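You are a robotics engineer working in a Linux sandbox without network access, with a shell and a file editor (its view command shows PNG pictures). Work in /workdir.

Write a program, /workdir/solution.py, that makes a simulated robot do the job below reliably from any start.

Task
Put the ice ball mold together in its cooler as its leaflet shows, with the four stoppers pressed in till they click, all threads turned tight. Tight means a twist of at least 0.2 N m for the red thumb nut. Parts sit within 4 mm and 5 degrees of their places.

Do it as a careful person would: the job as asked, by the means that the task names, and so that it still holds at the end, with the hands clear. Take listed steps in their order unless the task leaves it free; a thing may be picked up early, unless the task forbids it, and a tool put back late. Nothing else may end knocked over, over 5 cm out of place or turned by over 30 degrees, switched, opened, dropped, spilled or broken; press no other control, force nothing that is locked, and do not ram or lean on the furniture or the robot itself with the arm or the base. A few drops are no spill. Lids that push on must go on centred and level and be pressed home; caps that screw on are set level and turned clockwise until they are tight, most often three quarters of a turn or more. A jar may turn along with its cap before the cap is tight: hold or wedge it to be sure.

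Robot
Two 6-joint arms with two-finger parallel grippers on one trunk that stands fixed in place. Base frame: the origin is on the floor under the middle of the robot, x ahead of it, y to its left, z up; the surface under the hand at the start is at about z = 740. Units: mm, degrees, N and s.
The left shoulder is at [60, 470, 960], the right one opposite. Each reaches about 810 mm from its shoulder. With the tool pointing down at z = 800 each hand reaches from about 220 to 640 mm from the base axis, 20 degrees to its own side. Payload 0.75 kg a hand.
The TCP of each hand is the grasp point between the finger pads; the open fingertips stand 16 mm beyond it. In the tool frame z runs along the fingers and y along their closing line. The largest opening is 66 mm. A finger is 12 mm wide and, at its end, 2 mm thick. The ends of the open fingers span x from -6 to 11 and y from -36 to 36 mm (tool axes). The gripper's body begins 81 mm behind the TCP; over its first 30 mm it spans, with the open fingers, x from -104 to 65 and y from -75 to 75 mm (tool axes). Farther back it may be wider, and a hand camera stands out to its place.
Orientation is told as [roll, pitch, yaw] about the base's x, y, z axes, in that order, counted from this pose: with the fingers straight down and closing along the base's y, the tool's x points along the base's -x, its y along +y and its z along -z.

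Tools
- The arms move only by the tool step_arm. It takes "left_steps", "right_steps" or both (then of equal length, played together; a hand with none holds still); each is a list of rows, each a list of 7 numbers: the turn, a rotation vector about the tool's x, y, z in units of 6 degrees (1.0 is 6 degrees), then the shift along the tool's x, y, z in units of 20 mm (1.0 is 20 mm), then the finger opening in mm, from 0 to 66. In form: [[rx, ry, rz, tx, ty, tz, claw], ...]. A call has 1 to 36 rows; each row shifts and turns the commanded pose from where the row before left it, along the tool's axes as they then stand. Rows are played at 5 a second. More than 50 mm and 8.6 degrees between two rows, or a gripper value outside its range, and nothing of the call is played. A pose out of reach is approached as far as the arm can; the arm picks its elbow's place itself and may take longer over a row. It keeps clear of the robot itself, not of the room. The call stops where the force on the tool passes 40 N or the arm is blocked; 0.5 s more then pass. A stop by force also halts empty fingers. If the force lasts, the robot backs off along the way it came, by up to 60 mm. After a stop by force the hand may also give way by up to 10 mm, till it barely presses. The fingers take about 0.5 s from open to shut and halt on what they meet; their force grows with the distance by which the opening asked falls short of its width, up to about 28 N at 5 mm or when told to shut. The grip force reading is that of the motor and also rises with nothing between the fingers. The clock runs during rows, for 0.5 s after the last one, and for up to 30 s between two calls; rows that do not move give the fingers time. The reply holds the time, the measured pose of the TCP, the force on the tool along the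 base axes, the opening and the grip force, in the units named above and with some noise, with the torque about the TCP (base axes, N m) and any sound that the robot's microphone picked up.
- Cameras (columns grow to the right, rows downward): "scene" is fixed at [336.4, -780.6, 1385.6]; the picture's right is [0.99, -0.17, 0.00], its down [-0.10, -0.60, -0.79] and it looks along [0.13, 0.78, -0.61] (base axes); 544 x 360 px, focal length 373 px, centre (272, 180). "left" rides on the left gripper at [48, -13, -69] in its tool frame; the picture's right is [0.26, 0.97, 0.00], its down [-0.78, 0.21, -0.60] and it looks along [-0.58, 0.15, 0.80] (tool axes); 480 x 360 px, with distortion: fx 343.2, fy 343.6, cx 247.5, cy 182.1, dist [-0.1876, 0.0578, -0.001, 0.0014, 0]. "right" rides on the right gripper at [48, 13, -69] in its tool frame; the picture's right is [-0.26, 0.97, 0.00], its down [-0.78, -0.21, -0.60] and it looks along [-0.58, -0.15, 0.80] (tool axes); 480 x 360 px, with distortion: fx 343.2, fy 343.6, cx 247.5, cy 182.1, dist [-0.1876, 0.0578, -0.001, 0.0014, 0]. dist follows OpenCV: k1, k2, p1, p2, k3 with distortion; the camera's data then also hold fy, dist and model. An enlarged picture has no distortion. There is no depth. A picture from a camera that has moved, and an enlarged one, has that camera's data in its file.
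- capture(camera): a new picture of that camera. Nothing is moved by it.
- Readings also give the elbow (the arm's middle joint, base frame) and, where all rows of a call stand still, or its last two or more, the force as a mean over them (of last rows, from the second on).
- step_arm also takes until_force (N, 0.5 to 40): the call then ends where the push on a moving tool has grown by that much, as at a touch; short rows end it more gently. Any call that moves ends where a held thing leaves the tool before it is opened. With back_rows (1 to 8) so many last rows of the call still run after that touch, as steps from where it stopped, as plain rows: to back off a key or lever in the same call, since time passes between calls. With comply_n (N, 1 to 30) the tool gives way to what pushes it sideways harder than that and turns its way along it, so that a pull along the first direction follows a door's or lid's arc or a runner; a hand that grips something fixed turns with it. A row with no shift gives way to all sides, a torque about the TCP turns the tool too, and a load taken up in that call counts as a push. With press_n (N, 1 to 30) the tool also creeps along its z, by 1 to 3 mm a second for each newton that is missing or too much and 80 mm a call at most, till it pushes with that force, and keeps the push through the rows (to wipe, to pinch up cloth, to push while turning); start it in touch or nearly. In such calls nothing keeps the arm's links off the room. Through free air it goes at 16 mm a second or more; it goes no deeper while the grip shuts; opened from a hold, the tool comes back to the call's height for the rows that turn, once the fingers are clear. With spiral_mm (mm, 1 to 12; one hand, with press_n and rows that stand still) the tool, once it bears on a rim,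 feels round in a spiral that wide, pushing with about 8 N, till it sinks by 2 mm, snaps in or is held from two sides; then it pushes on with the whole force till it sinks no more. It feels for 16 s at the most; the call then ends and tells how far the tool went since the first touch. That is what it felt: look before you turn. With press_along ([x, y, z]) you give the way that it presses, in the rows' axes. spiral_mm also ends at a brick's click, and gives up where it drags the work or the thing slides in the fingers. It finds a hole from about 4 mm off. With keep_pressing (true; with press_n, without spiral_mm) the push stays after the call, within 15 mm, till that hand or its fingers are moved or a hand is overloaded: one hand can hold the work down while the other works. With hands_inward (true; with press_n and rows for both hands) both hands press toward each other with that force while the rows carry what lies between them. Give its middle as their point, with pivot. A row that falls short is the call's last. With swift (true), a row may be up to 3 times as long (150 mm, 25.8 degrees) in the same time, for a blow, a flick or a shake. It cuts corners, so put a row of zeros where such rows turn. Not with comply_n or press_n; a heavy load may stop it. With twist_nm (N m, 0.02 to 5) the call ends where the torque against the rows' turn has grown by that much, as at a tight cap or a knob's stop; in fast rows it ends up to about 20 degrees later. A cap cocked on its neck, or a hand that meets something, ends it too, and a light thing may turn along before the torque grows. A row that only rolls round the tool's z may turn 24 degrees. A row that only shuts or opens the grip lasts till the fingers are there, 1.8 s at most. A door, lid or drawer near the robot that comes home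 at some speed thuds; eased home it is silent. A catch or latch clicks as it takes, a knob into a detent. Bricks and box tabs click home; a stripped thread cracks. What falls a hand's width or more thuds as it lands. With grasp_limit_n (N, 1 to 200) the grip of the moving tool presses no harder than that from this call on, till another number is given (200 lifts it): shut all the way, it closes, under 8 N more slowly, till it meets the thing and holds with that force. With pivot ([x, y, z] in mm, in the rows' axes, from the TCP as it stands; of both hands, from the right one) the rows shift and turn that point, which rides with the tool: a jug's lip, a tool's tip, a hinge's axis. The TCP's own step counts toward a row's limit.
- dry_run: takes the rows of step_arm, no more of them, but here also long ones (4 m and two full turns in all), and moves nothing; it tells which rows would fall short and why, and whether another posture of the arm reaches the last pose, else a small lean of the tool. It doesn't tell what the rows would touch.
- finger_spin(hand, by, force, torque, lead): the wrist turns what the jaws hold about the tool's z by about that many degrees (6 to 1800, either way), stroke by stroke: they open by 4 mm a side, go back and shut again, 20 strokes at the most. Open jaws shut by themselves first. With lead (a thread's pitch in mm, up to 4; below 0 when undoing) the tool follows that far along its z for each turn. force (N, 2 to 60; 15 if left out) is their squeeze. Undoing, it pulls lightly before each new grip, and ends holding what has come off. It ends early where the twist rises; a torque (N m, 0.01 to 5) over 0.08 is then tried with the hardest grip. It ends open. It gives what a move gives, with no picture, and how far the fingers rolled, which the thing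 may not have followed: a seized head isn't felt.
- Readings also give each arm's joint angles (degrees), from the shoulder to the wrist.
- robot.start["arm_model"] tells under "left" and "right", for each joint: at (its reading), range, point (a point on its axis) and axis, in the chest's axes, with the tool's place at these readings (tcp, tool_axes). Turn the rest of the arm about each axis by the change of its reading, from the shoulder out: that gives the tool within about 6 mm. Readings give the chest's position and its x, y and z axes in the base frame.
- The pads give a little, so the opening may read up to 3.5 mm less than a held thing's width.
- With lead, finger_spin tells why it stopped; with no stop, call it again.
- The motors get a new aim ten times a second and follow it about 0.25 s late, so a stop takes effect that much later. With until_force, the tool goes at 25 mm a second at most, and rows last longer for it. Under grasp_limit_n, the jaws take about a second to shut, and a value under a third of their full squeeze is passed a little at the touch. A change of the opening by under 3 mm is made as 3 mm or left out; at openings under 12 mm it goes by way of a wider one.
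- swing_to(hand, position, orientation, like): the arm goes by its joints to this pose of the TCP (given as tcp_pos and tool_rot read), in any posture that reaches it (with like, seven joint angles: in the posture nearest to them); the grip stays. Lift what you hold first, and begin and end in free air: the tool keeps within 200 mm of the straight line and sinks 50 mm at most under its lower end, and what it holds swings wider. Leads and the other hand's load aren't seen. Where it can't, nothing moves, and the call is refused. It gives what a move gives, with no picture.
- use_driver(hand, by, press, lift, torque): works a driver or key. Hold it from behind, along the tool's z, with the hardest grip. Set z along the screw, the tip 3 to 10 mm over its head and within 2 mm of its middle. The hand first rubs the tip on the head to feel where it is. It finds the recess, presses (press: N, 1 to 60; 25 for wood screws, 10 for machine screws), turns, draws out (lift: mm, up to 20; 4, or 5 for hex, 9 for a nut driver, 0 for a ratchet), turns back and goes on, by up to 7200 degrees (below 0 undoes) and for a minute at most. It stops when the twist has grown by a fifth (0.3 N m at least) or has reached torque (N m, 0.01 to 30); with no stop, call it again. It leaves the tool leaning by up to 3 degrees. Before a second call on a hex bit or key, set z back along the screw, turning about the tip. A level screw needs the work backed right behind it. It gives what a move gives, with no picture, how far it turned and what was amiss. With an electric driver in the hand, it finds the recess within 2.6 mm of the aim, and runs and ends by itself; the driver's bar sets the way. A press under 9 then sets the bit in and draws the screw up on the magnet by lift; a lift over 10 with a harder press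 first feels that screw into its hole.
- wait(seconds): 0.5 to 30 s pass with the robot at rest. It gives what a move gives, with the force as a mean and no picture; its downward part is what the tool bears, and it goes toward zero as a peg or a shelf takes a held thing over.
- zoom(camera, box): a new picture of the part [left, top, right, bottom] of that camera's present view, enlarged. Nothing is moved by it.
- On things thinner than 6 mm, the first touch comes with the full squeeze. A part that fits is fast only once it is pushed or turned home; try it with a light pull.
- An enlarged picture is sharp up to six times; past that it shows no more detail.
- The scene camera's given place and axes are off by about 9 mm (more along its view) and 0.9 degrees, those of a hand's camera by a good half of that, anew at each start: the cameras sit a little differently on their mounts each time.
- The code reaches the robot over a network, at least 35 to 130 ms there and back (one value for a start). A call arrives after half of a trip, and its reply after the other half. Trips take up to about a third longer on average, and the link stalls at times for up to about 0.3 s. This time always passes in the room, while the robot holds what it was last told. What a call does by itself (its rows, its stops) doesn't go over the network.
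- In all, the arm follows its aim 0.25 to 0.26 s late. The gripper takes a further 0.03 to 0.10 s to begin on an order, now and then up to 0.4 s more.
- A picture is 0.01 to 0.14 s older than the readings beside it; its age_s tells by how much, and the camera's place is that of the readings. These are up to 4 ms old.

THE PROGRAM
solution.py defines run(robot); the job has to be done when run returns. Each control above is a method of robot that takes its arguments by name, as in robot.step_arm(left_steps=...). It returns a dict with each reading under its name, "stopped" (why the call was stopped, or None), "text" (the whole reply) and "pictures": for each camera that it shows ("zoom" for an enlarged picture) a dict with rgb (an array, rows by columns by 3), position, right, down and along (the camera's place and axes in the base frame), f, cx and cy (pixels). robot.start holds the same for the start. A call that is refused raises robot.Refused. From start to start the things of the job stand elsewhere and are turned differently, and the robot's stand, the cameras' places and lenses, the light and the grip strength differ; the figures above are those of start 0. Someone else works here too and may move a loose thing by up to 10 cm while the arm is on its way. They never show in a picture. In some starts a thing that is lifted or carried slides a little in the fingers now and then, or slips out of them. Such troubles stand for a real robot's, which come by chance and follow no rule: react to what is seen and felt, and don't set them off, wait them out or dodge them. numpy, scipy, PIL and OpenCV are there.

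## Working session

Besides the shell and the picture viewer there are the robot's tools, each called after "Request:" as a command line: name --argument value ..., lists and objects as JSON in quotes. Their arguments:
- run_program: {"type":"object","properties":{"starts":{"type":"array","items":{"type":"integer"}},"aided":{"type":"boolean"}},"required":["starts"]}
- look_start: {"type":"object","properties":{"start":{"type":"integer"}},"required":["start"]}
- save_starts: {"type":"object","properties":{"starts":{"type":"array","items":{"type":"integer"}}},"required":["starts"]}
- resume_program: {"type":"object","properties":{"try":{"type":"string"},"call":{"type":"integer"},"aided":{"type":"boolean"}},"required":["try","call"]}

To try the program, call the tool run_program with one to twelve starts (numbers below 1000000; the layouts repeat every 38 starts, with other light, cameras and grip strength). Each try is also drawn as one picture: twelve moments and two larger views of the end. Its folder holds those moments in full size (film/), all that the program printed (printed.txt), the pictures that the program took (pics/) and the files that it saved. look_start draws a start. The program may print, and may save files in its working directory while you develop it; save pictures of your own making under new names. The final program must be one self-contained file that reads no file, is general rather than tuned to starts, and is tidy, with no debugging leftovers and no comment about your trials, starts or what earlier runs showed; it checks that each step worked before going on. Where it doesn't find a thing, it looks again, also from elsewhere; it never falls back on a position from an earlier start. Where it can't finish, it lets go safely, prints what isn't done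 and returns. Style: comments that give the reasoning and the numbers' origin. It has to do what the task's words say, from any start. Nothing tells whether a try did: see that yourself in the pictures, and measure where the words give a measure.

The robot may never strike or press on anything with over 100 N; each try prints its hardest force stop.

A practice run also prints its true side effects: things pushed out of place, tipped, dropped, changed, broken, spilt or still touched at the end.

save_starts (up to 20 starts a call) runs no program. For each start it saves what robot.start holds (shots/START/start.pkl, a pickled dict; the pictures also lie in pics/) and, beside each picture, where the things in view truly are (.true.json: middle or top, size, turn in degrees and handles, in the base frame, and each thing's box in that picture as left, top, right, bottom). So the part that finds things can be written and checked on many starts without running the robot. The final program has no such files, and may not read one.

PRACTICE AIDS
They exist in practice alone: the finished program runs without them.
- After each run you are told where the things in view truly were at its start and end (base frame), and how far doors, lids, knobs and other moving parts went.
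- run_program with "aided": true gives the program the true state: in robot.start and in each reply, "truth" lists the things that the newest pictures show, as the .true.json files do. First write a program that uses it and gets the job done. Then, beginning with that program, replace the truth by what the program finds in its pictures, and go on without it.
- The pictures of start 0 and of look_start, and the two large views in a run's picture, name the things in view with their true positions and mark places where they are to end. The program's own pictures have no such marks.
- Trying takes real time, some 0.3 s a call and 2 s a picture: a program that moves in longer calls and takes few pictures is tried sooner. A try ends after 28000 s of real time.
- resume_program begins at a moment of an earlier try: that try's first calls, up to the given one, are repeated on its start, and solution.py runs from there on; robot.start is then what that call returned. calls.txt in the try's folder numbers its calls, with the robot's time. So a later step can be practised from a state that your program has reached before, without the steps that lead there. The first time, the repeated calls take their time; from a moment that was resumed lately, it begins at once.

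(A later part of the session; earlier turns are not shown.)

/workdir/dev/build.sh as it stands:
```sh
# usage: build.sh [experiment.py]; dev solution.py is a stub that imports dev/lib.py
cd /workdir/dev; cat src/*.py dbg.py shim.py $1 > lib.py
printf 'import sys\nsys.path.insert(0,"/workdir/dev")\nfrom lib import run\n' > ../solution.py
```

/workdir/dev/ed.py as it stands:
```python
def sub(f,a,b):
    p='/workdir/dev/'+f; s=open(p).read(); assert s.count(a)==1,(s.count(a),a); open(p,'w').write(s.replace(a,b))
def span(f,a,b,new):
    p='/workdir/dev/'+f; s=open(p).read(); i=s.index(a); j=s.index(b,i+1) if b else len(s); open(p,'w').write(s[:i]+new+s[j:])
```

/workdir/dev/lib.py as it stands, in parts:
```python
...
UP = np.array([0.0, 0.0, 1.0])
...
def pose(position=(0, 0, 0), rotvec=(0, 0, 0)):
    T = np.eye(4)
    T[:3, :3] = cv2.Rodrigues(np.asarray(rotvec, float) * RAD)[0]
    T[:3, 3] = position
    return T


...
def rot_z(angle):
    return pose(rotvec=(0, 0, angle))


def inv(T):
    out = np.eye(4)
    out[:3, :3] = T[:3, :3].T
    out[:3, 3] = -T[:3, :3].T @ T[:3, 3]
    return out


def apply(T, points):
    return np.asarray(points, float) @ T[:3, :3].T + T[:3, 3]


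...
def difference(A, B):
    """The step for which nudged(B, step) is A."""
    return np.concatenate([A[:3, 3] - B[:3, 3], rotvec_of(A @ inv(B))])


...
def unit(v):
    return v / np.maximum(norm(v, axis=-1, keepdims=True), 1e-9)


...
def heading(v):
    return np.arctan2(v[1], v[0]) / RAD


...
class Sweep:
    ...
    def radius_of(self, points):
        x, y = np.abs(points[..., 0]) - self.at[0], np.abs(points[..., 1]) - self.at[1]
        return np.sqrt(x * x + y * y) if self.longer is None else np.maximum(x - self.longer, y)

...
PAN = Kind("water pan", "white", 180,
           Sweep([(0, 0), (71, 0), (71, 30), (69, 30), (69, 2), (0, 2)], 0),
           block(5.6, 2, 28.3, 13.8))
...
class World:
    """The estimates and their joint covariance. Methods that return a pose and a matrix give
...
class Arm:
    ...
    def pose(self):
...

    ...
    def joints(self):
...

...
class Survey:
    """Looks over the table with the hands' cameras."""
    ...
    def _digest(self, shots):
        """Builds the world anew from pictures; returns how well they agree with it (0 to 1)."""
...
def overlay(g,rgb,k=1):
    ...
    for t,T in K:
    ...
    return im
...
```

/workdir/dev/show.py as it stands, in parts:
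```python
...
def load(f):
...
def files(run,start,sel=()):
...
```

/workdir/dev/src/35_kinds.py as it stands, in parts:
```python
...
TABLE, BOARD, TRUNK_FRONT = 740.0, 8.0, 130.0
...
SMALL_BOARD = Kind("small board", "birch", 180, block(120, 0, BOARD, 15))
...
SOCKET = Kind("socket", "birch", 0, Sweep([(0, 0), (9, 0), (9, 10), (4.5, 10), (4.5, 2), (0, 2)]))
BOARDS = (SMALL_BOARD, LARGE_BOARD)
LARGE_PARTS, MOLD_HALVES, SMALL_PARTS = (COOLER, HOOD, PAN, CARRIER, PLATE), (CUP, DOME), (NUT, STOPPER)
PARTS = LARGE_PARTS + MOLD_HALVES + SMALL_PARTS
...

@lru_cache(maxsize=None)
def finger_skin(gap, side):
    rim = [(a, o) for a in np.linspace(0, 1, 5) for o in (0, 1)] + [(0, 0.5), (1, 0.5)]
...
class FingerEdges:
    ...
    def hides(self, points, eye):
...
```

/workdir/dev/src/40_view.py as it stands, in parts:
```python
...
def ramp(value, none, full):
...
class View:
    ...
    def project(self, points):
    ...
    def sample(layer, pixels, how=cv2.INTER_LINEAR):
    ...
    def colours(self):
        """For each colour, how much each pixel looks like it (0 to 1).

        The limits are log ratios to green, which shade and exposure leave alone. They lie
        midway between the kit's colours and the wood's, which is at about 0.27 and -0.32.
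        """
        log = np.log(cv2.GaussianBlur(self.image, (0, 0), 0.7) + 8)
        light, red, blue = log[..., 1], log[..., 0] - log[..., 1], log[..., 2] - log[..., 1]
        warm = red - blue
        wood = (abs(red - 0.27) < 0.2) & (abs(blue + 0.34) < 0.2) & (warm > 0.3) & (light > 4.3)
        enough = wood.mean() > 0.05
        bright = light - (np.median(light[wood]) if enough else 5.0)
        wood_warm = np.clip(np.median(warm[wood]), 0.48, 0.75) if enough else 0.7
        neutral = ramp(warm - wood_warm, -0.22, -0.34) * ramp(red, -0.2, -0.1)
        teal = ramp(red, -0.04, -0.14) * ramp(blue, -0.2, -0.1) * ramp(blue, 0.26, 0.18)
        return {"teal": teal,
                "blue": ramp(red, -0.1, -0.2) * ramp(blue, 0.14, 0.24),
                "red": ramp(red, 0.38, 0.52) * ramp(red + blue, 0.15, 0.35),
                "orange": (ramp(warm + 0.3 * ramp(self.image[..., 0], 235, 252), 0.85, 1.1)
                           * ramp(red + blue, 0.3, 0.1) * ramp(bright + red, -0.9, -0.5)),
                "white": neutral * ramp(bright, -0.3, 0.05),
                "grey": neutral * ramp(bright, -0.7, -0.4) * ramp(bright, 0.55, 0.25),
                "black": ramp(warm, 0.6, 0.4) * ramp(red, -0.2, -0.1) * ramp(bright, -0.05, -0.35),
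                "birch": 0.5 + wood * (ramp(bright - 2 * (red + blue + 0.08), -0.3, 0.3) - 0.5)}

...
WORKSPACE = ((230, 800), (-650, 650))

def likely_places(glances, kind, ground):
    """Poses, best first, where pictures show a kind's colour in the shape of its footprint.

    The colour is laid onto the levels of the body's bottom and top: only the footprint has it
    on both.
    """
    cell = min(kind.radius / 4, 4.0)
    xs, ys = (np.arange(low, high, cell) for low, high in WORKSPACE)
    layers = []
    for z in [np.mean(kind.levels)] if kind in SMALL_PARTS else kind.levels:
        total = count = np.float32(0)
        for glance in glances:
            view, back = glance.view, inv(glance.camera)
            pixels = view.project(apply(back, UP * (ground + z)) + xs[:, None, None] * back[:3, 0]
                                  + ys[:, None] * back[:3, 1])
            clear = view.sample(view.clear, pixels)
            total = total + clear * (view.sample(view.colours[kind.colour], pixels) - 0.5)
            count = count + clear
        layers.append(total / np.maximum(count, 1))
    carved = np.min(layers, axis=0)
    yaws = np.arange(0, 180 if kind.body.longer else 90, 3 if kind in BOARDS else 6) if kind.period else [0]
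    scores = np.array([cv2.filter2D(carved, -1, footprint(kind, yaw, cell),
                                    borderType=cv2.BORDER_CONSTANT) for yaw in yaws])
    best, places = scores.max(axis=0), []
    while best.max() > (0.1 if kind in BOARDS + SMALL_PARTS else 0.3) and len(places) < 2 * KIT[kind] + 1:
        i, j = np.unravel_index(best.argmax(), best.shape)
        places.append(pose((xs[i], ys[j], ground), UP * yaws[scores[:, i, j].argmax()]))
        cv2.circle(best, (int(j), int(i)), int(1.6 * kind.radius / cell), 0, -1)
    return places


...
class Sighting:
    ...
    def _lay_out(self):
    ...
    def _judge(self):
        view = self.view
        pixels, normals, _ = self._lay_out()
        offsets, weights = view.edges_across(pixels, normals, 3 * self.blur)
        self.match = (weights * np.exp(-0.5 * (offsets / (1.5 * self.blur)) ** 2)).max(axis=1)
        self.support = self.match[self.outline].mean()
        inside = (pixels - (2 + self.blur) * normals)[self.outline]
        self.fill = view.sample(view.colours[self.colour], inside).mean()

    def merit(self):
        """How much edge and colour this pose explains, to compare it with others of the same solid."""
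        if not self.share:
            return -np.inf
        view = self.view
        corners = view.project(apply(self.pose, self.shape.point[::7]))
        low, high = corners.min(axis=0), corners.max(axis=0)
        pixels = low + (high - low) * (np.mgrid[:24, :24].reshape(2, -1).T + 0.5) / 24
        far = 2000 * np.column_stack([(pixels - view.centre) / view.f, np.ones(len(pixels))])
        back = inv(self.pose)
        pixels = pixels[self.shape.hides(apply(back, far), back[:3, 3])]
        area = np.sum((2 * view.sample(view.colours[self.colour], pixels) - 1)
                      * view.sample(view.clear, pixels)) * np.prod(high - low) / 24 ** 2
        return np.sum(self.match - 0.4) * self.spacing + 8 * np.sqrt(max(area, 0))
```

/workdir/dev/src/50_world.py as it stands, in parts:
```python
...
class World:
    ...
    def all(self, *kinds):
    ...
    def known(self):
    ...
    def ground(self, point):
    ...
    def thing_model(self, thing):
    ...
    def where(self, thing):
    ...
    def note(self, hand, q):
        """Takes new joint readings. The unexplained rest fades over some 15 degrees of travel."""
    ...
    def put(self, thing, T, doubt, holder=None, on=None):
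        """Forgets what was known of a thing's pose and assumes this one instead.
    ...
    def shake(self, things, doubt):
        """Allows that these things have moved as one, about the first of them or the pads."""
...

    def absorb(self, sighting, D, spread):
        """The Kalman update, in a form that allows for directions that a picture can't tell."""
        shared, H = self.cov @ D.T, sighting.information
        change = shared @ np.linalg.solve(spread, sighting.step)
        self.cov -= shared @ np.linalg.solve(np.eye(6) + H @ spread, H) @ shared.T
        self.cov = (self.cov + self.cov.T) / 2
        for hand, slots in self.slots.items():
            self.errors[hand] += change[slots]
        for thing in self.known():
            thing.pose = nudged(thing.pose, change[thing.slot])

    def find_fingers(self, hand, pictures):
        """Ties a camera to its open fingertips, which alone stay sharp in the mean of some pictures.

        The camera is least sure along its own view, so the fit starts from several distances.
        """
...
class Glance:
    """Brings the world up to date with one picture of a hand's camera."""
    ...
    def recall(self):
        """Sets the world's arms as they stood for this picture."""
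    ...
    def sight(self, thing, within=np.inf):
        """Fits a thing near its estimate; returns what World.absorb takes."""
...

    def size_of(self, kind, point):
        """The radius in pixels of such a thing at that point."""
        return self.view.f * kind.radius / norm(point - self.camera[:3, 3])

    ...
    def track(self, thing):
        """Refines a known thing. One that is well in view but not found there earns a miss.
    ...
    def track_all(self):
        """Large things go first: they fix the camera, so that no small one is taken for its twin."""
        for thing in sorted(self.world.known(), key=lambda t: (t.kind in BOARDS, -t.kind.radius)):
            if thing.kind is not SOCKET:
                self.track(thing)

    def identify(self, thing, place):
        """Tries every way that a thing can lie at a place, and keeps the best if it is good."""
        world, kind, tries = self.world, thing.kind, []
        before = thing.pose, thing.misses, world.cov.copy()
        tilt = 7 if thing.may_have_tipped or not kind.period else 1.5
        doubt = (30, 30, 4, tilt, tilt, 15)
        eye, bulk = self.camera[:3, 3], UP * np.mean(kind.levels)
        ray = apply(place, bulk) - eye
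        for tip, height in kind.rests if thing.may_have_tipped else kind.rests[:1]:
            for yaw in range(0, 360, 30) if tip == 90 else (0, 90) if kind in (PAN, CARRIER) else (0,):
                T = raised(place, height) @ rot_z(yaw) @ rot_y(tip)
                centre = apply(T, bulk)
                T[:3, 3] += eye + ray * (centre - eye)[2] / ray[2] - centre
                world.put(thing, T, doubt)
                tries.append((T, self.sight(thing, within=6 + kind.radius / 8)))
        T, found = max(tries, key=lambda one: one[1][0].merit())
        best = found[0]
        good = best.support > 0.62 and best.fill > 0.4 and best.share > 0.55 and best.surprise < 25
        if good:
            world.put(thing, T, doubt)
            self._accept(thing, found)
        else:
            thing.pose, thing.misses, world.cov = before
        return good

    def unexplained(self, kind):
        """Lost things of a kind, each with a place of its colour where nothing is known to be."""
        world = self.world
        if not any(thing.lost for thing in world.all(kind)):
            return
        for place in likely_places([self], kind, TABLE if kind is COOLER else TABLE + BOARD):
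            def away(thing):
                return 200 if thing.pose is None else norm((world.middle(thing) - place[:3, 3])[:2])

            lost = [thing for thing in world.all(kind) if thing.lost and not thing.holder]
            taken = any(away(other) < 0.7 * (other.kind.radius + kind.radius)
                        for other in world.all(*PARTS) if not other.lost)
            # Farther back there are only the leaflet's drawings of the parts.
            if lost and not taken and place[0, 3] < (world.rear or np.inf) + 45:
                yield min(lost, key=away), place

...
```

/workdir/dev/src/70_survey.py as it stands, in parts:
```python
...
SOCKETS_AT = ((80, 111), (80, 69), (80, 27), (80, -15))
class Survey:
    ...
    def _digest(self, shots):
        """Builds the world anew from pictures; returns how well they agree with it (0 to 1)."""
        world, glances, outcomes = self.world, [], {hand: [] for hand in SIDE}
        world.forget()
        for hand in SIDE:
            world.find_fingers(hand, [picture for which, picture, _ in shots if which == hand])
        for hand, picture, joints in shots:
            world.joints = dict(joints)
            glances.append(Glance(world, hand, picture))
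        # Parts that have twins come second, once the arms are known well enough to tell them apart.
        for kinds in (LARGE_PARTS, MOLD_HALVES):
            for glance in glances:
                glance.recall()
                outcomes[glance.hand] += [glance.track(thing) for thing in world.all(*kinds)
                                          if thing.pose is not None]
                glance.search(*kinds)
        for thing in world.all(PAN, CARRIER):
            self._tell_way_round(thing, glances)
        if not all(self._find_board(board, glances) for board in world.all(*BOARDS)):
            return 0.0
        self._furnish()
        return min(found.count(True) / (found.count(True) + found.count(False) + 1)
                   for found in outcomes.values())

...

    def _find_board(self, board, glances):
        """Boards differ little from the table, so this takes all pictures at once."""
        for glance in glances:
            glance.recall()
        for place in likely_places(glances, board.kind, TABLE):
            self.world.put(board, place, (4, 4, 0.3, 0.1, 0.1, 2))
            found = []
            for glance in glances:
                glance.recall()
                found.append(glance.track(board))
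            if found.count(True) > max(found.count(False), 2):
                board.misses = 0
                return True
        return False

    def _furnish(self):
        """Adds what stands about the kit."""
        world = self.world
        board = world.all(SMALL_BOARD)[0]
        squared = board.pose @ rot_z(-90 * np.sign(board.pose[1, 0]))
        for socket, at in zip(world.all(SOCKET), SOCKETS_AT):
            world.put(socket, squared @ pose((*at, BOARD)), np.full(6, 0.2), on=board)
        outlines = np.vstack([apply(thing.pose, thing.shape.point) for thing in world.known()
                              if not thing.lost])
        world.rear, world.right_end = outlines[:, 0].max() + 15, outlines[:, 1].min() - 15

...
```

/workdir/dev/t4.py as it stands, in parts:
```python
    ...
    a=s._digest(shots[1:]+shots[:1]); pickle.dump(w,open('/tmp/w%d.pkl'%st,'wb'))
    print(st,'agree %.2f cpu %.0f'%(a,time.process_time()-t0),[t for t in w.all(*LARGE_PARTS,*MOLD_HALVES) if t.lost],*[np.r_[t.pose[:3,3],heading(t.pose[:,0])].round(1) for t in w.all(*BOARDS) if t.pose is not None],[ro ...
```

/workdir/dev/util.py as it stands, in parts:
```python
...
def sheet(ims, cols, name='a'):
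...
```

View /workdir/dev/v/a.png

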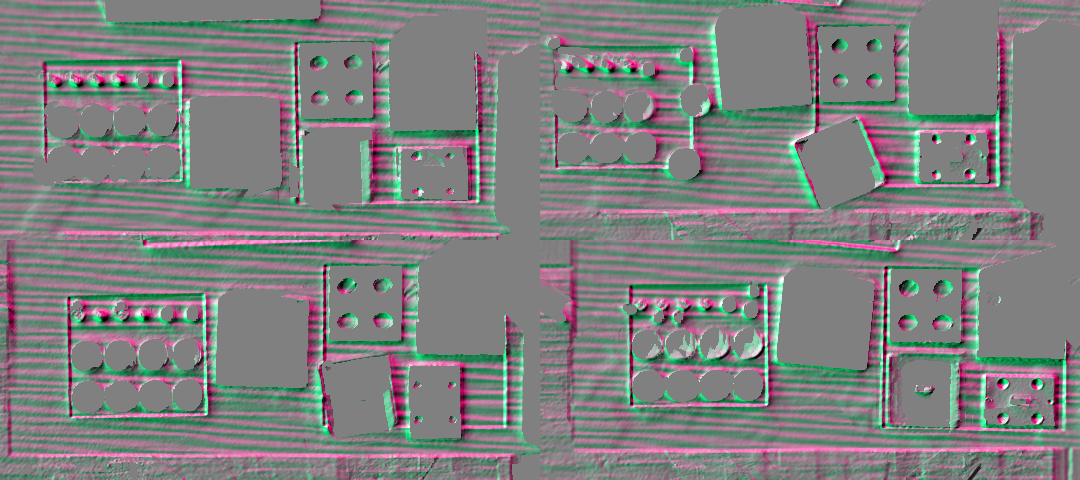

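```bash
cd /workdir/dev && export OMP_NUM_THREADS=1 OPENBLAS_NUM_THREADS=1 && python - <<'E'
from ed import *
f='src/40_view.py'
sub(f,'''"birch": 0.5 + wood * (ramp(bright - 2 * (red + blue + 0.08), -0.3, 0.3) - 0.5)}''','''"wood": np.float32((abs(red - 0.22) < 0.24) & (abs(blue + 0.34) < 0.26) & (warm > 0.2))}''')
span(f,'def likely_places','    scores = np.array','''def likely_places(glance, kind, ground):
    """Poses, best first, where a picture shows a kind's colour in the shape of its footprint.

    The colour is laid onto the levels of the body's bottom and top: only the footprint has it
    on both.
    """
    view, cell = glance.view, min(kind.radius / 4, 4.0)
    xs, ys = (np.arange(low, high, cell) for low, high in WORKSPACE)
    layer = view.clear * (view.colours[kind.colour] - 0.5)
    levels = [np.mean(kind.levels)] if kind in SMALL_PARTS else kind.levels
    carved = np.min([view.sample(layer, glance.grid(xs, ys, ground + z)) for z in levels], axis=0)
    yaws = np.arange(0, 180 if kind.body.longer else 90, 6) if kind.period else [0]
''')
sub(f,"kind in BOARDS + SMALL_PARTS","kind in SMALL_PARTS")
sub(f,'''@lru_cache(maxsize=None)
def footprint''','''def likely_board(glances, kind, near):
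    """A board's pose within 60 mm of a point, roughly square to the table.

    It is only a little lighter than the table, so its rim is summed over all pictures.
    """
    cell, half = 2.0, int(kind.shape.reach / 2)
    xs, ys = (centre + cell * np.arange(-half - 30, half + 31) for centre in near[:2])
    total = count = 0.0
    for glance in glances:
        view, pixels = glance.view, glance.grid(xs, ys, TABLE + BOARD)
        bare = cv2.erode(view.sample(view.clear * view.colours["wood"], pixels), np.ones((5, 5)))
        light = np.log(view.sample(view.image, pixels)[..., 1] + 8)
        total, count = total + bare * np.tanh(np.array(np.gradient(light)) / 0.06), count + bare
    slopes, yaws, scores = np.float32(total / (count + 1)), np.arange(80, 100.1, 0.5), []
    x, y = np.mgrid[-half:half + 1, -half:half + 1] * cell
    for yaw in yaws:
        beyond = kind.body.radius_of(apply(rot_z(-yaw), np.dstack([x, y, 0 * x]))) - kind.radius
        rim = np.float32(np.gradient(ramp(beyond, 1, -1)))
        scores.append(sum(cv2.matchTemplate(a, b, cv2.TM_CCORR) for a, b in zip(slopes, rim)))
    k, i, j = np.unravel_index(np.argmax(scores), np.shape(scores))
    return pose((xs[i + half], ys[j + half], TABLE), UP * yaws[k])


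@lru_cache(maxsize=None)
def footprint''')
s=open('src/35_kinds.py').read().replace('"birch"','"wood"'); open('src/35_kinds.py','w').write(s)
f='src/50_world.py'
sub(f,'''    def absorb(self, sighting, D, spread):
        """The Kalman update, in a form that allows for directions that a picture can't tell."""
        shared, H = self.cov @ D.T, sighting.information
        change = shared @ np.linalg.solve(spread, sighting.step)
''','''    def absorb(self, sighting, D, spread):
        self._update(sighting.step, sighting.information, D, spread)

    def assume(self, thing, T, doubt):
        """Takes a pose that a resting thing must have as if it had been measured."""
        D, H = self.thing_model(thing)[1], np.diag(1 / np.square(doubt))
        spread = D @ self.cov @ D.T + 1e-6 * np.eye(6)
        step = np.linalg.solve(np.linalg.inv(spread) + H, H @ difference(T, thing.pose))
        self._update(step, H, D, spread)

    def _update(self, step, H, D, spread):
        """The Kalman update, in a form that allows for directions that a picture can't tell."""
        shared = self.cov @ D.T
        change = shared @ np.linalg.solve(spread, step)
''')
sub(f,'''        for thing in sorted(self.world.known(), key=lambda t: (t.kind in BOARDS, -t.kind.radius)):
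            if thing.kind is not SOCKET:''','''        for thing in sorted(self.world.known(), key=lambda one: -one.kind.radius):
            if thing.kind not in BOARDS:''')
sub(f,"likely_places([self], kind,","likely_places(self, kind,")
sub(f,'''    def size_of(self''','''    def grid(self, xs, ys, z):
        """The pixels that show a level grid of points."""
        back = inv(self.camera)
        return self.view.project(apply(back, UP * z) + xs[:, None, None] * back[:3, 0]
                                 + ys[:, None] * back[:3, 1])

    def size_of(self''')
f='src/70_survey.py'
sub(f,'''        if not all(self._find_board(board, glances) for board in world.all(*BOARDS)):
            return 0.0
        self._furnish()
''','''        if sum(thing.lost for thing in world.all(*LARGE_PARTS, *MOLD_HALVES)) > 1:
            return 0.0
        self._furnish(glances)
''')
span(f,'    def _find_board','        outlines = ','''    def _furnish(self, glances):
        """Adds the boards under the parts and what stands about, and levels the frame by them."""
        world = self.world
        for glance in glances:
            glance.recall()
        for board, kinds in zip(world.all(*BOARDS), (MOLD_HALVES, LARGE_PARTS[1:])):
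            parts = [thing for thing in world.all(*kinds) if not thing.lost]
            near = np.mean([thing.pose[:3, 3] for thing in parts], axis=0)
            near[0] += 40 * (board.kind is SMALL_BOARD)   # its third row lies behind these two
            world.put(board, likely_board(glances, board.kind, near), np.zeros(6))
        for socket, at in zip(world.all(SOCKET), SOCKETS_AT):
            world.put(socket, world.all(SMALL_BOARD)[0].pose @ rot_z(-90) @ pose((*at, BOARD)),
                      (2, 2, 0.7, 0.3, 0.3, 1))
        for thing in world.all(*PARTS):
            if not thing.lost:
                grounds = {world.ground(point) for point in apply(thing.pose, thing.shape.point[::97])}
                if len(grounds) == 1 and abs(thing.pose[2, 3] - min(grounds)) < 4:
                    T = pose((*thing.pose[:2, 3], min(grounds)), UP * heading(thing.pose[:, 0]))
                    world.assume(thing, T, (99, 99, 0.4, 0.3, 0.3, 99))
''')
E
sh build.sh x2.py; python t4.py 0 & python t4.py 1; wait; cat > t.py <<'E'
from show import *
ims=[]
for r,st,ks in [(16,69,(0,1,2,3,5,6)),(16,45,(8,9))]:
    L=[load(f) for f in files(r,st)[:16]]; w=pickle.load(open('/tmp/w%d.pkl'%st,'rb'))
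    for k in ks:
        x,h,p=L[k]; w.joints=dict(x.joints); g=Glance(w,h,p); g.track_all(); ims.append(overlay(g,p['rgb']))
sheet(ims,4)
E
python t.py
```

```text
7 agree 0.72 cpu 6 [] [445.6 286.1 740.   88. ] [ 467.4 -269.5  740.    89.5] [90, 90] [-0.1  8.1  8.1  7.9  8.1  5.8  7.9  8.   8.   7.9  8.1  8.1  7.9]
43 agree 0.90 cpu 6 [] [439.3 336.5 740.   89.5] [ 453.5 -206.8  740.    93. ] [93, 93] [-0.1  8.   8.   8.3  8.   7.5  8.   8.   8.1  8.1  7.9  8.1  8.1]
52 agree 0.96 cpu 5 [] [456.  243.  740.   90.5] [ 449.1 -304.2  740.    92. ] [92, 103] [-0.2  8.   8.2  8.   8.2  7.7  8.   8.   8.1  8.2  7.9  8.1  8. ]
60 agree 0.89 cpu 7 [] [487.5 284.9 740.   91. ] [ 508.6 -269.8  740.    89.5] [99, 90] [-0.1  6.9  8.1  8.   8.   7.9  8.   8.1  8.   8.1  8.1  7.9  7.9]
104 agree 0.89 cpu 5 [] [509.4 242.5 740.   90.5] [ 502.4 -309.3  740.    89. ] [-91, 89] [0.  7.7 8.1 7.8 8.1 8.3 6.7 8.3 8.5 8.1 8.  8.1 8.3]
1 agree 0.94 cpu 6 [] [474.9 333.8 740.   90.5] [ 473.  -214.4  740.    90.5] [91, 91] [-0.4  7.7  8.   8.1  8.2  8.3  8.1  8.1  8.   8.1  8.   8.   7.9]
39 agree 0.91 cpu 6 [] [475.5 334.  740.   91. ] [ 473.6 -215.6  740.    90.5] [91, 91] [-0.1  7.7  8.2  8.   8.1  7.9  8.   8.   8.1  7.8  8.   8.1  8. ]
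45 agree 0.75 cpu 6 [] [445.6 285.7 740.   88. ] [ 466.6 -269.5  740.    89.5] [90, 90] [-0.2  8.1  8.1  8.   8.1  5.1  8.   7.9  7.8  7.8  8.   8.2  8.1]
69 agree 0.95 cpu 6 [] [504.5 390.6 740.   90.5] [ 506.9 -176.   740.    90.5] [22, 90] [-0.2 20.6  8.   7.9  8.2  7.4  8.   8.   7.9  6.7  8.1  8.   8. ]
78 agree 0.91 cpu 6 [] [562.  287.2 740.   89.5] [ 556.  -279.3  740.    89.5] [89, 89] [-0.1  7.8  8.   8.2  8.1  8.1  8.2  8.   8.   7.9  7.8  8.   8. ]
```

View /workdir/dev/v/a.png

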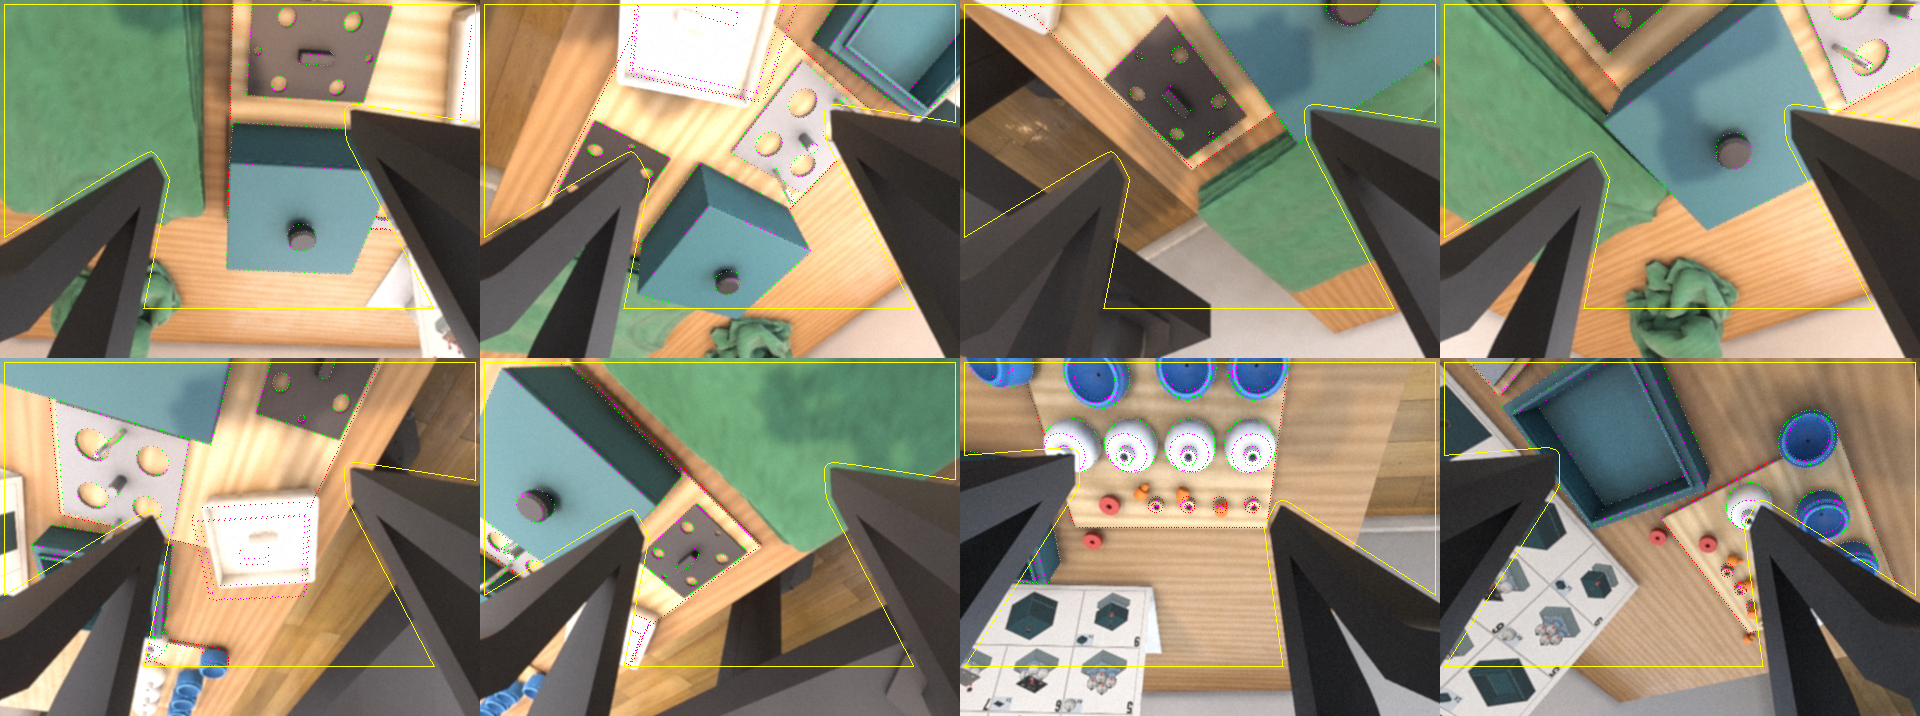

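```bash
cd /workdir/dev && export OMP_NUM_THREADS=1 OPENBLAS_NUM_THREADS=1 && cat > t.py <<'E'
from show import *
import lib
for r,st,kinds in [(16,69,(PAN,)),(16,45,())]:
    L=[load(f) for f in files(r,st)[:16]]; w=World(); w.gap=L[0][0].gap; s=Survey(w,[]); shots=[(h,p,x.joints) for x,h,p in L]
    def sg(self,t,within=np.inf):
        f=lib._sight0(self,t,within); s=f[0]; k=[i for i,x in enumerate(shots) if np.all(x[2][self.hand]==self.joints[self.hand]) and x[0]==self.hand][0]
        if sys._getframe(1).f_code.co_name!='_tell_way_round' and s.share and (t.kind in kinds or (not kinds and within==np.inf and s.share>.35 and s.support<.6)): print(k,t,t.slot[0],'id' if within<99 else 'tr',s.searched,'share %.2f sup %.2f fill %.2f sur %.0f'%(s.share,s.support,s.fill,s.surprise),(self.camera@s.pose)[:3,3])
        return f
    Glance.sight=sg; s._digest(shots[1:]+shots[:1])
E
python t.py
```

```text
1 water pan 66 id True share 0.57 sup 0.56 fill 0.90 sur 12 [393.03 -38.55 756.54]
1 water pan 66 id True share 0.59 sup 0.51 fill 1.00 sur 16 [391.77 -38.12 759.67]
1 water pan 66 id True share 0.89 sup 0.58 fill 0.60 sur 1 [577.41 -68.78 742.12]
1 water pan 66 id True share 0.89 sup 0.58 fill 0.61 sur 1 [576.97 -68.6  742.5 ]
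2 water pan 66 id True share 1.00 sup 0.45 fill 0.67 sur 6 [ 245.3  -503.54  736.23]
2 water pan 66 id True share 1.00 sup 0.43 fill 0.68 sur 6 [ 244.57 -504.97  735.41]
4 water pan 66 id True share 0.28 sup 0.62 fill 1.00 sur 8 [392.12 -40.25 753.62]
4 water pan 66 id True share 0.28 sup 0.62 fill 1.00 sur 8 [392.11 -40.14 753.63]
5 water pan 66 id True share 1.00 sup 0.62 fill 0.75 sur 1 [396.75 -43.9  751.74]
5 water pan 66 id True share 1.00 sup 0.60 fill 0.73 sur 1 [396.86 -44.08 751.9 ]
12 water pan 66 id True share 0.50 sup 0.82 fill 0.99 sur 1 [393.27 -40.28 750.  ]
12 water pan 66 id True share 0.50 sup 0.64 fill 0.98 sur 7 [392.43 -40.32 753.12]
13 water pan 66 id True share 1.00 sup 0.63 fill 0.54 sur 11 [402.25 -21.55 763.37]
13 water pan 66 id True share 1.00 sup 0.59 fill 0.53 sur 12 [402.35 -21.09 763.78]
14 water pan 66 tr False share 0.17 sup 0.49 fill 0.78 sur 1 [402.51 -25.   757.11]
15 water pan 66 tr False share 0.23 sup 0.41 fill 0.22 sur 3 [402.15 -26.67 757.15]
0 water pan 66 tr True share 0.18 sup 0.49 fill 0.97 sur 11 [400.08 -32.23 752.41]
3 water pan 66 tr True share 0.55 sup 0.50 fill 0.72 sur 6 [ 531.79 -175.51  745.95]
4 water pan 66 tr False share 0.45 sup 0.37 fill 0.25 sur 2 [ 521.87 -170.06  742.95]
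5 water pan 66 tr False share 0.65 sup 0.31 fill 0.38 sur 5 [ 525.5  -167.94  749.83]
0 water pan 66 tr False share 0.41 sup 0.43 fill 0.69 sur 11 [ 385.73 -168.39  742.59]
8 dome 114 tr True share 0.54 sup 0.39 fill 0.80 sur 7 [447.8  176.48 751.1 ]
```

```bash
cd /workdir/dev && export OMP_NUM_THREADS=1 OPENBLAS_NUM_THREADS=1 && python - <<'E'
from ed import *
f='src/40_view.py'
span(f,'        self.support = self.match[self.outline].mean()','    def merit','''        # An outline that has the thing itself behind it may not show at all.
        eye = inv(self.pose)[:3, 3]
        beside = (self.shape.point + self.shape.outward)[self.index]
        backed = self.shape.hides(beside + 200 * unit(beside - eye), eye)
        counts = self.outline * np.where(backed, 0.1, 1)
        self.support = np.average(self.match, weights=counts)
        inside = pixels - (2 + self.blur) * normals
        self.fill = np.average(view.sample(view.colours[self.colour], inside), weights=counts)

''')
sub('src/50_world.py',"best.support > 0.62 and","best.support > 0.68 and")
E
sh build.sh x2.py; sed -i 's/s.support<.6))/(s.support<.6 or s.fill<.2 or s.surprise>25)))/' t.py; python t.py
```

```text
1 water pan 66 id True share 0.57 sup 0.72 fill 0.98 sur 12 [393.03 -38.55 756.54]
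1 water pan 66 id True share 0.59 sup 0.59 fill 1.00 sur 16 [391.77 -38.12 759.67]
1 water pan 66 id True share 0.89 sup 0.60 fill 0.72 sur 1 [577.41 -68.78 742.12]
1 water pan 66 id True share 0.89 sup 0.60 fill 0.71 sur 1 [576.97 -68.6  742.5 ]
2 water pan 66 id True share 1.00 sup 0.38 fill 0.67 sur 6 [ 245.3  -503.54  736.23]
2 water pan 66 id True share 1.00 sup 0.33 fill 0.67 sur 6 [ 244.57 -504.97  735.41]
4 water pan 66 id True share 0.28 sup 0.62 fill 1.00 sur 8 [392.12 -40.25 753.62]
4 water pan 66 id True share 0.28 sup 0.62 fill 1.00 sur 8 [392.11 -40.14 753.63]
5 water pan 66 id True share 1.00 sup 0.75 fill 0.69 sur 1 [396.75 -43.9  751.74]
5 water pan 66 id True share 1.00 sup 0.71 fill 0.68 sur 1 [396.86 -44.08 751.9 ]
6 water pan 66 tr False share 0.32 sup 0.60 fill 0.50 sur 5 [395.87 -45.15 748.61]
7 water pan 66 tr False share 0.39 sup 0.81 fill 0.48 sur 5 [395.25 -40.17 749.47]
8 water pan 66 tr True share 0.05 sup 0.85 fill 0.48 sur 5 [393.96 -42.75 752.86]
9 water pan 66 tr False share 0.27 sup 0.92 fill 1.00 sur 5 [397.18 -43.81 747.92]
12 water pan 66 tr False share 0.51 sup 0.89 fill 0.99 sur 5 [394.5  -39.89 748.12]
13 water pan 66 tr False share 1.00 sup 0.84 fill 1.00 sur 3 [393.79 -44.52 744.95]
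14 water pan 66 tr False share 0.19 sup 0.79 fill 0.68 sur 1 [395.83 -42.14 745.98]
15 water pan 66 tr False share 0.21 sup 0.88 fill 0.76 sur 2 [394.06 -44.17 745.88]
0 water pan 66 tr False share 0.30 sup 0.69 fill 0.07 sur 2 [394.51 -41.27 746.36]
8 dome 114 tr True share 0.55 sup 0.36 fill 0.73 sur 3 [446.64 177.59 751.33]
10 cup 90 tr False share 1.00 sup 0.86 fill 1.00 sur 26 [352.39 150.8  745.52]
```

```bash
cd /workdir/dev && export OMP_NUM_THREADS=1 OPENBLAS_NUM_THREADS=1 && sed -i 's/\[(16,69,(PAN,)),(16,45,())\]/[(16,45,LARGE_PARTS)]/' t.py; python t.py | head -32
```

```text
1 cooler 60 id True share 0.57 sup 0.85 fill 1.00 sur 0 [527.15  18.37 733.51]
1 water pan 66 id True share 0.89 sup 0.72 fill 0.99 sur 2 [ 375.84 -174.97  748.7 ]
1 water pan 66 id True share 0.89 sup 0.70 fill 0.99 sur 4 [ 375.94 -174.29  749.8 ]
1 carrier 72 id True share 1.00 sup 0.67 fill 0.87 sur 1 [ 551.57 -177.78  753.23]
1 carrier 72 id True share 1.00 sup 0.77 fill 0.95 sur 1 [ 551.3  -177.75  753.35]
2 water pan 66 tr True share 0.64 sup 0.61 fill 1.00 sur 2 [ 385.39 -173.93  744.91]
2 carrier 72 tr False share 0.07 sup 0.96 fill 1.00 sur 0 [ 553.76 -172.28  749.18]
2 hood 84 id True share 0.43 sup 0.93 fill 1.00 sur 0 [ 541.23 -363.46  748.42]
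2 clamp plate 78 id True share 1.00 sup 0.90 fill 1.00 sur 0 [ 369.09 -362.09  748.22]
3 carrier 72 tr True share 0.66 sup 0.74 fill 0.99 sur 1 [ 553.78 -173.54  747.98]
3 clamp plate 78 tr False share 0.41 sup 0.94 fill 1.00 sur 0 [ 365.93 -362.63  748.3 ]
3 hood 84 id True share 0.84 sup 0.89 fill 0.99 sur 1 [ 538.47 -362.91  750.  ]
4 cooler 60 tr False share 0.91 sup 0.87 fill 0.89 sur 0 [536.89  26.53 739.65]
4 carrier 72 tr False share 0.47 sup 0.76 fill 0.95 sur 1 [ 551.18 -173.61  747.94]
5 cooler 60 tr False share 0.64 sup 0.90 fill 0.90 sur 0 [538.5   25.98 739.77]
5 water pan 66 tr False share 0.93 sup 0.70 fill 0.99 sur 8 [ 385.46 -171.59  745.69]
5 carrier 72 tr False share 0.74 sup 0.82 fill 1.00 sur 1 [ 552.79 -174.71  748.78]
6 cooler 60 tr False share 0.21 sup 0.93 fill 0.83 sur 0 [540.    25.67 740.03]
6 water pan 66 tr False share 0.58 sup 0.72 fill 0.56 sur 12 [ 388.35 -175.74  748.35]
6 carrier 72 tr False share 0.26 sup 0.86 fill 0.99 sur 2 [ 552.85 -175.77  747.67]
6 clamp plate 78 tr False share 1.00 sup 0.91 fill 1.00 sur 2 [ 367.17 -365.08  749.96]
6 hood 84 tr False share 0.76 sup 0.86 fill 0.98 sur 11 [ 538.95 -366.01  747.38]
7 cooler 60 tr False share 0.42 sup 0.92 fill 0.89 sur 1 [539.01  25.26 740.19]
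7 water pan 66 tr False share 0.23 sup 0.94 fill 1.00 sur 3 [ 387.46 -173.31  747.88]
7 carrier 72 tr False share 0.95 sup 0.78 fill 1.00 sur 0 [ 553.98 -175.4   747.63]
7 hood 84 tr False share 0.32 sup 0.97 fill 1.00 sur 1 [ 539.93 -366.34  749.02]
8 cooler 60 tr True share 0.16 sup 0.82 fill 1.00 sur 1 [529.57  32.21 739.59]
9 cooler 60 tr True share 0.77 sup 0.86 fill 1.00 sur 1 [533.03  29.38 738.99]
9 carrier 72 tr False share 0.05 sup 0.76 fill 1.00 sur 1 [ 552.33 -169.73  748.82]
11 cooler 60 tr True share 0.16 sup 0.88 fill 1.00 sur 1 [536.64  31.44 737.77]
12 cooler 60 tr True share 0.73 sup 0.86 fill 1.00 sur 1 [539.43  29.35 741.27]
12 water pan 66 tr False share 0.83 sup 0.66 fill 0.93 sur 5 [ 385.54 -171.8   745.8 ]
```

```bash
cd /workdir/dev && export OMP_NUM_THREADS=1 OPENBLAS_NUM_THREADS=1 && sed -i "s/\*\[np.r_\[t.pose\[:3,3\],heading(t.pose\[:,0\])\].round(1) for t in w.all(\*BOARDS) if t.pose is not None\],/[round(lean_of(t.pose)) for t in w.all(CUP,DOME) if not t.lost],/" t4.py; python t4.py 0 & python t4.py 1; wait; grep -o '"name": "\(blue\|white\)[^}]*' ../shots/{7,31,14,28}/pics/*scene.true.json | grep -v '"tilt": 0' | cut -c1-210
```

```text
7 agree 0.95 cpu 6 [] [10, 0, 0, 0, 0, 0, 0, 0] [90, 90] [-0.2  8.2  8.2  7.8  8.1  4.2  8.   8.   8.   7.8  8.1  8.1  7.9]
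43 agree 0.95 cpu 6 [] [0, 0, 0, 0, 1, 0, 0, 0] [93, 93] [-0.3  8.3  7.9  8.5  7.9  7.8  8.   8.   8.1  8.1  8.   8.   8. ]
52 agree 0.96 cpu 6 [] [0, 0, 0, 0, 1, 0, 0, 0] [92, 103] [-0.2  8.   8.2  8.   8.2  7.7  8.   8.   8.1  8.2  7.9  8.1  8. ]
../shots/7/pics/000_scene.true.json:"name": "blue mold cup", "centre": [348.0, 144.0, 763.0], "size": [56.0, 56.0, 36.0], "yaw": -45.0, "tilt": 24, "foot_top_z": [730.0, 796.0], "box": [275, 231, 297, 251]
../shots/31/pics/000_scene.true.json:"name": "white mold dome", "centre": [517.0, 242.0, 768.0], "size": [56.0, 56.0, 45.0], "yaw": -102.0, "tilt": 13, "foot_top_z": [739.0, 797.0], "box": [255, 209, 276, 231]Traceback (most recent call last):
  File "/workdir/dev/t4.py", line 7, in <module>
    print(st,'agree %.2f cpu %.0f'%(a,time.process_time()-t0),[t for t in w.all(*LARGE_PARTS,*MOLD_HALVES) if t.lost],[round(lean_of(t.pose)) for t in w.all(CUP,DOME) if not t.lost],[round(heading(t.pose[:,0])) for t in w.all(PAN,CARRIER)],np.array([t.pose[2,3]-740 for t in w.all(*LARGE_PARTS,*MOLD_HALVES) if not t.lost]).round(1))
                                                                                                                                                                                                     ~~~~~~^^^^^
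TypeError: 'NoneType' object is not subscriptable
Traceback (most recent call last):
  File "/workdir/dev/t4.py", line 7, in <module>
    print(st,'agree %.2f cpu %.0f'%(a,time.process_time()-t0),[t for t in w.all(*LARGE_PARTS,*MOLD_HALVES) if t.lost],[round(lean_of(t.pose)) for t in w.all(CUP,DOME) if not t.lost],[round(heading(t.pose[:,0])) for t in w.all(PAN,CARRIER)],np.array([t.pose[2,3]-740 for t in w.all(*LARGE_PARTS,*MOLD_HALVES) if not t.lost]).round(1))
                                                                                                                                                                                                     ~~~~~~^^^^^
TypeError: 'NoneType' object is not subscriptable
```

```bash
cd /workdir/dev && export OMP_NUM_THREADS=1 OPENBLAS_NUM_THREADS=1 && cat > t.py <<'E'
from show import *
ims=[]
for r,st,ks in [(15,1,(1,5)),(16,60,(1,5)),(16,45,(5,12))]:
    L=[load(f) for f in files(r,st)[:16]]; w=L[-1][0] if st!=60 else L[8][0]
    for k in ks:
        x,h,p=L[k]; [w.note(hh,q) for hh,q in x.joints.items()]; g=Glance(w,h,p); t=w.all(PAN)[0]
        for o in w.all(CARRIER,COOLER): g.track(o)
        w.shake([t],(2,2,0,0,0,1)); s=g.sight(t)[0]; px,n,_=s._lay_out(); c=px.mean(0); K=2.6; M=np.array([[K,0,260-K*c[0]],[0,K,260-K*c[1]]]); im=cv2.warpAffine(p['rgb'],M,(520,520),flags=cv2.INTER_CUBIC)
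        for u,m,o in zip(px,s.match,s.outline): cv2.circle(im,tuple(np.round(M@np.r_[u,1]).astype(int).tolist()),1,(int(255*(1-m)),int(200*m),0) if o else (0,0,255),-1)
        cv2.putText(im,'%d %.2f'%(st,s.support),(3,14),0,.5,(0,0,255)); ims.append(im)
sheet(ims,3)
E
python t.py
```

```text
Traceback (most recent call last):
  File "/workdir/dev/t.py", line 8, in <module>
    w.shake([t],(2,2,0,0,0,1)); s=g.sight(t)[0]; px,n,_=s._lay_out(); c=px.mean(0); K=2.6; M=np.array([[K,0,260-K*c[0]],[0,K,260-K*c[1]]]); im=cv2.warpAffine(p['rgb'],M,(520,520),flags=cv2.INTER_CUBIC)
    ~~~~~~~^^^^^^^^^^^^^^^^^^^
  File "/workdir/dev/lib.py", line 890, in shake
    centre = PADS if things[0].holder else things[0].pose[:3, 3]
                                           ~~~~~~~~~~~~~~^^^^^^^
TypeError: 'NoneType' object is not subscriptable
```

View /workdir/dev/v/a.png

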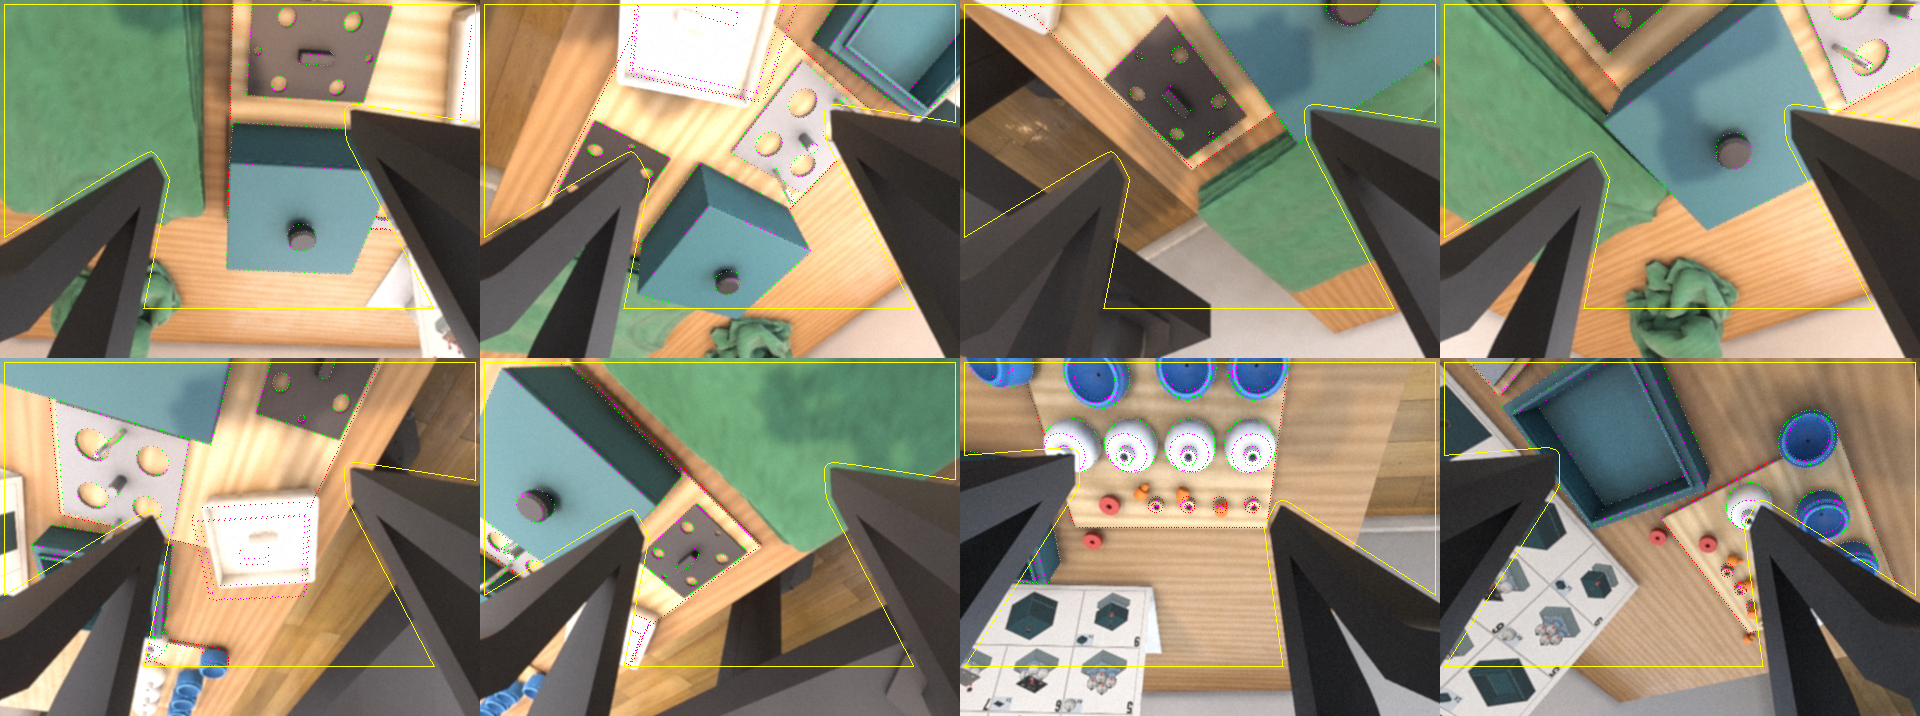

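```bash
cd /workdir/dev && export OMP_NUM_THREADS=1 OPENBLAS_NUM_THREADS=1 && sed -i 's/w=L\[-1\]\[0\] if st!=60 else L\[8\]\[0\]/w=L[-1][0]/' t.py && python t.py && echo ok
```

```text
ok
```

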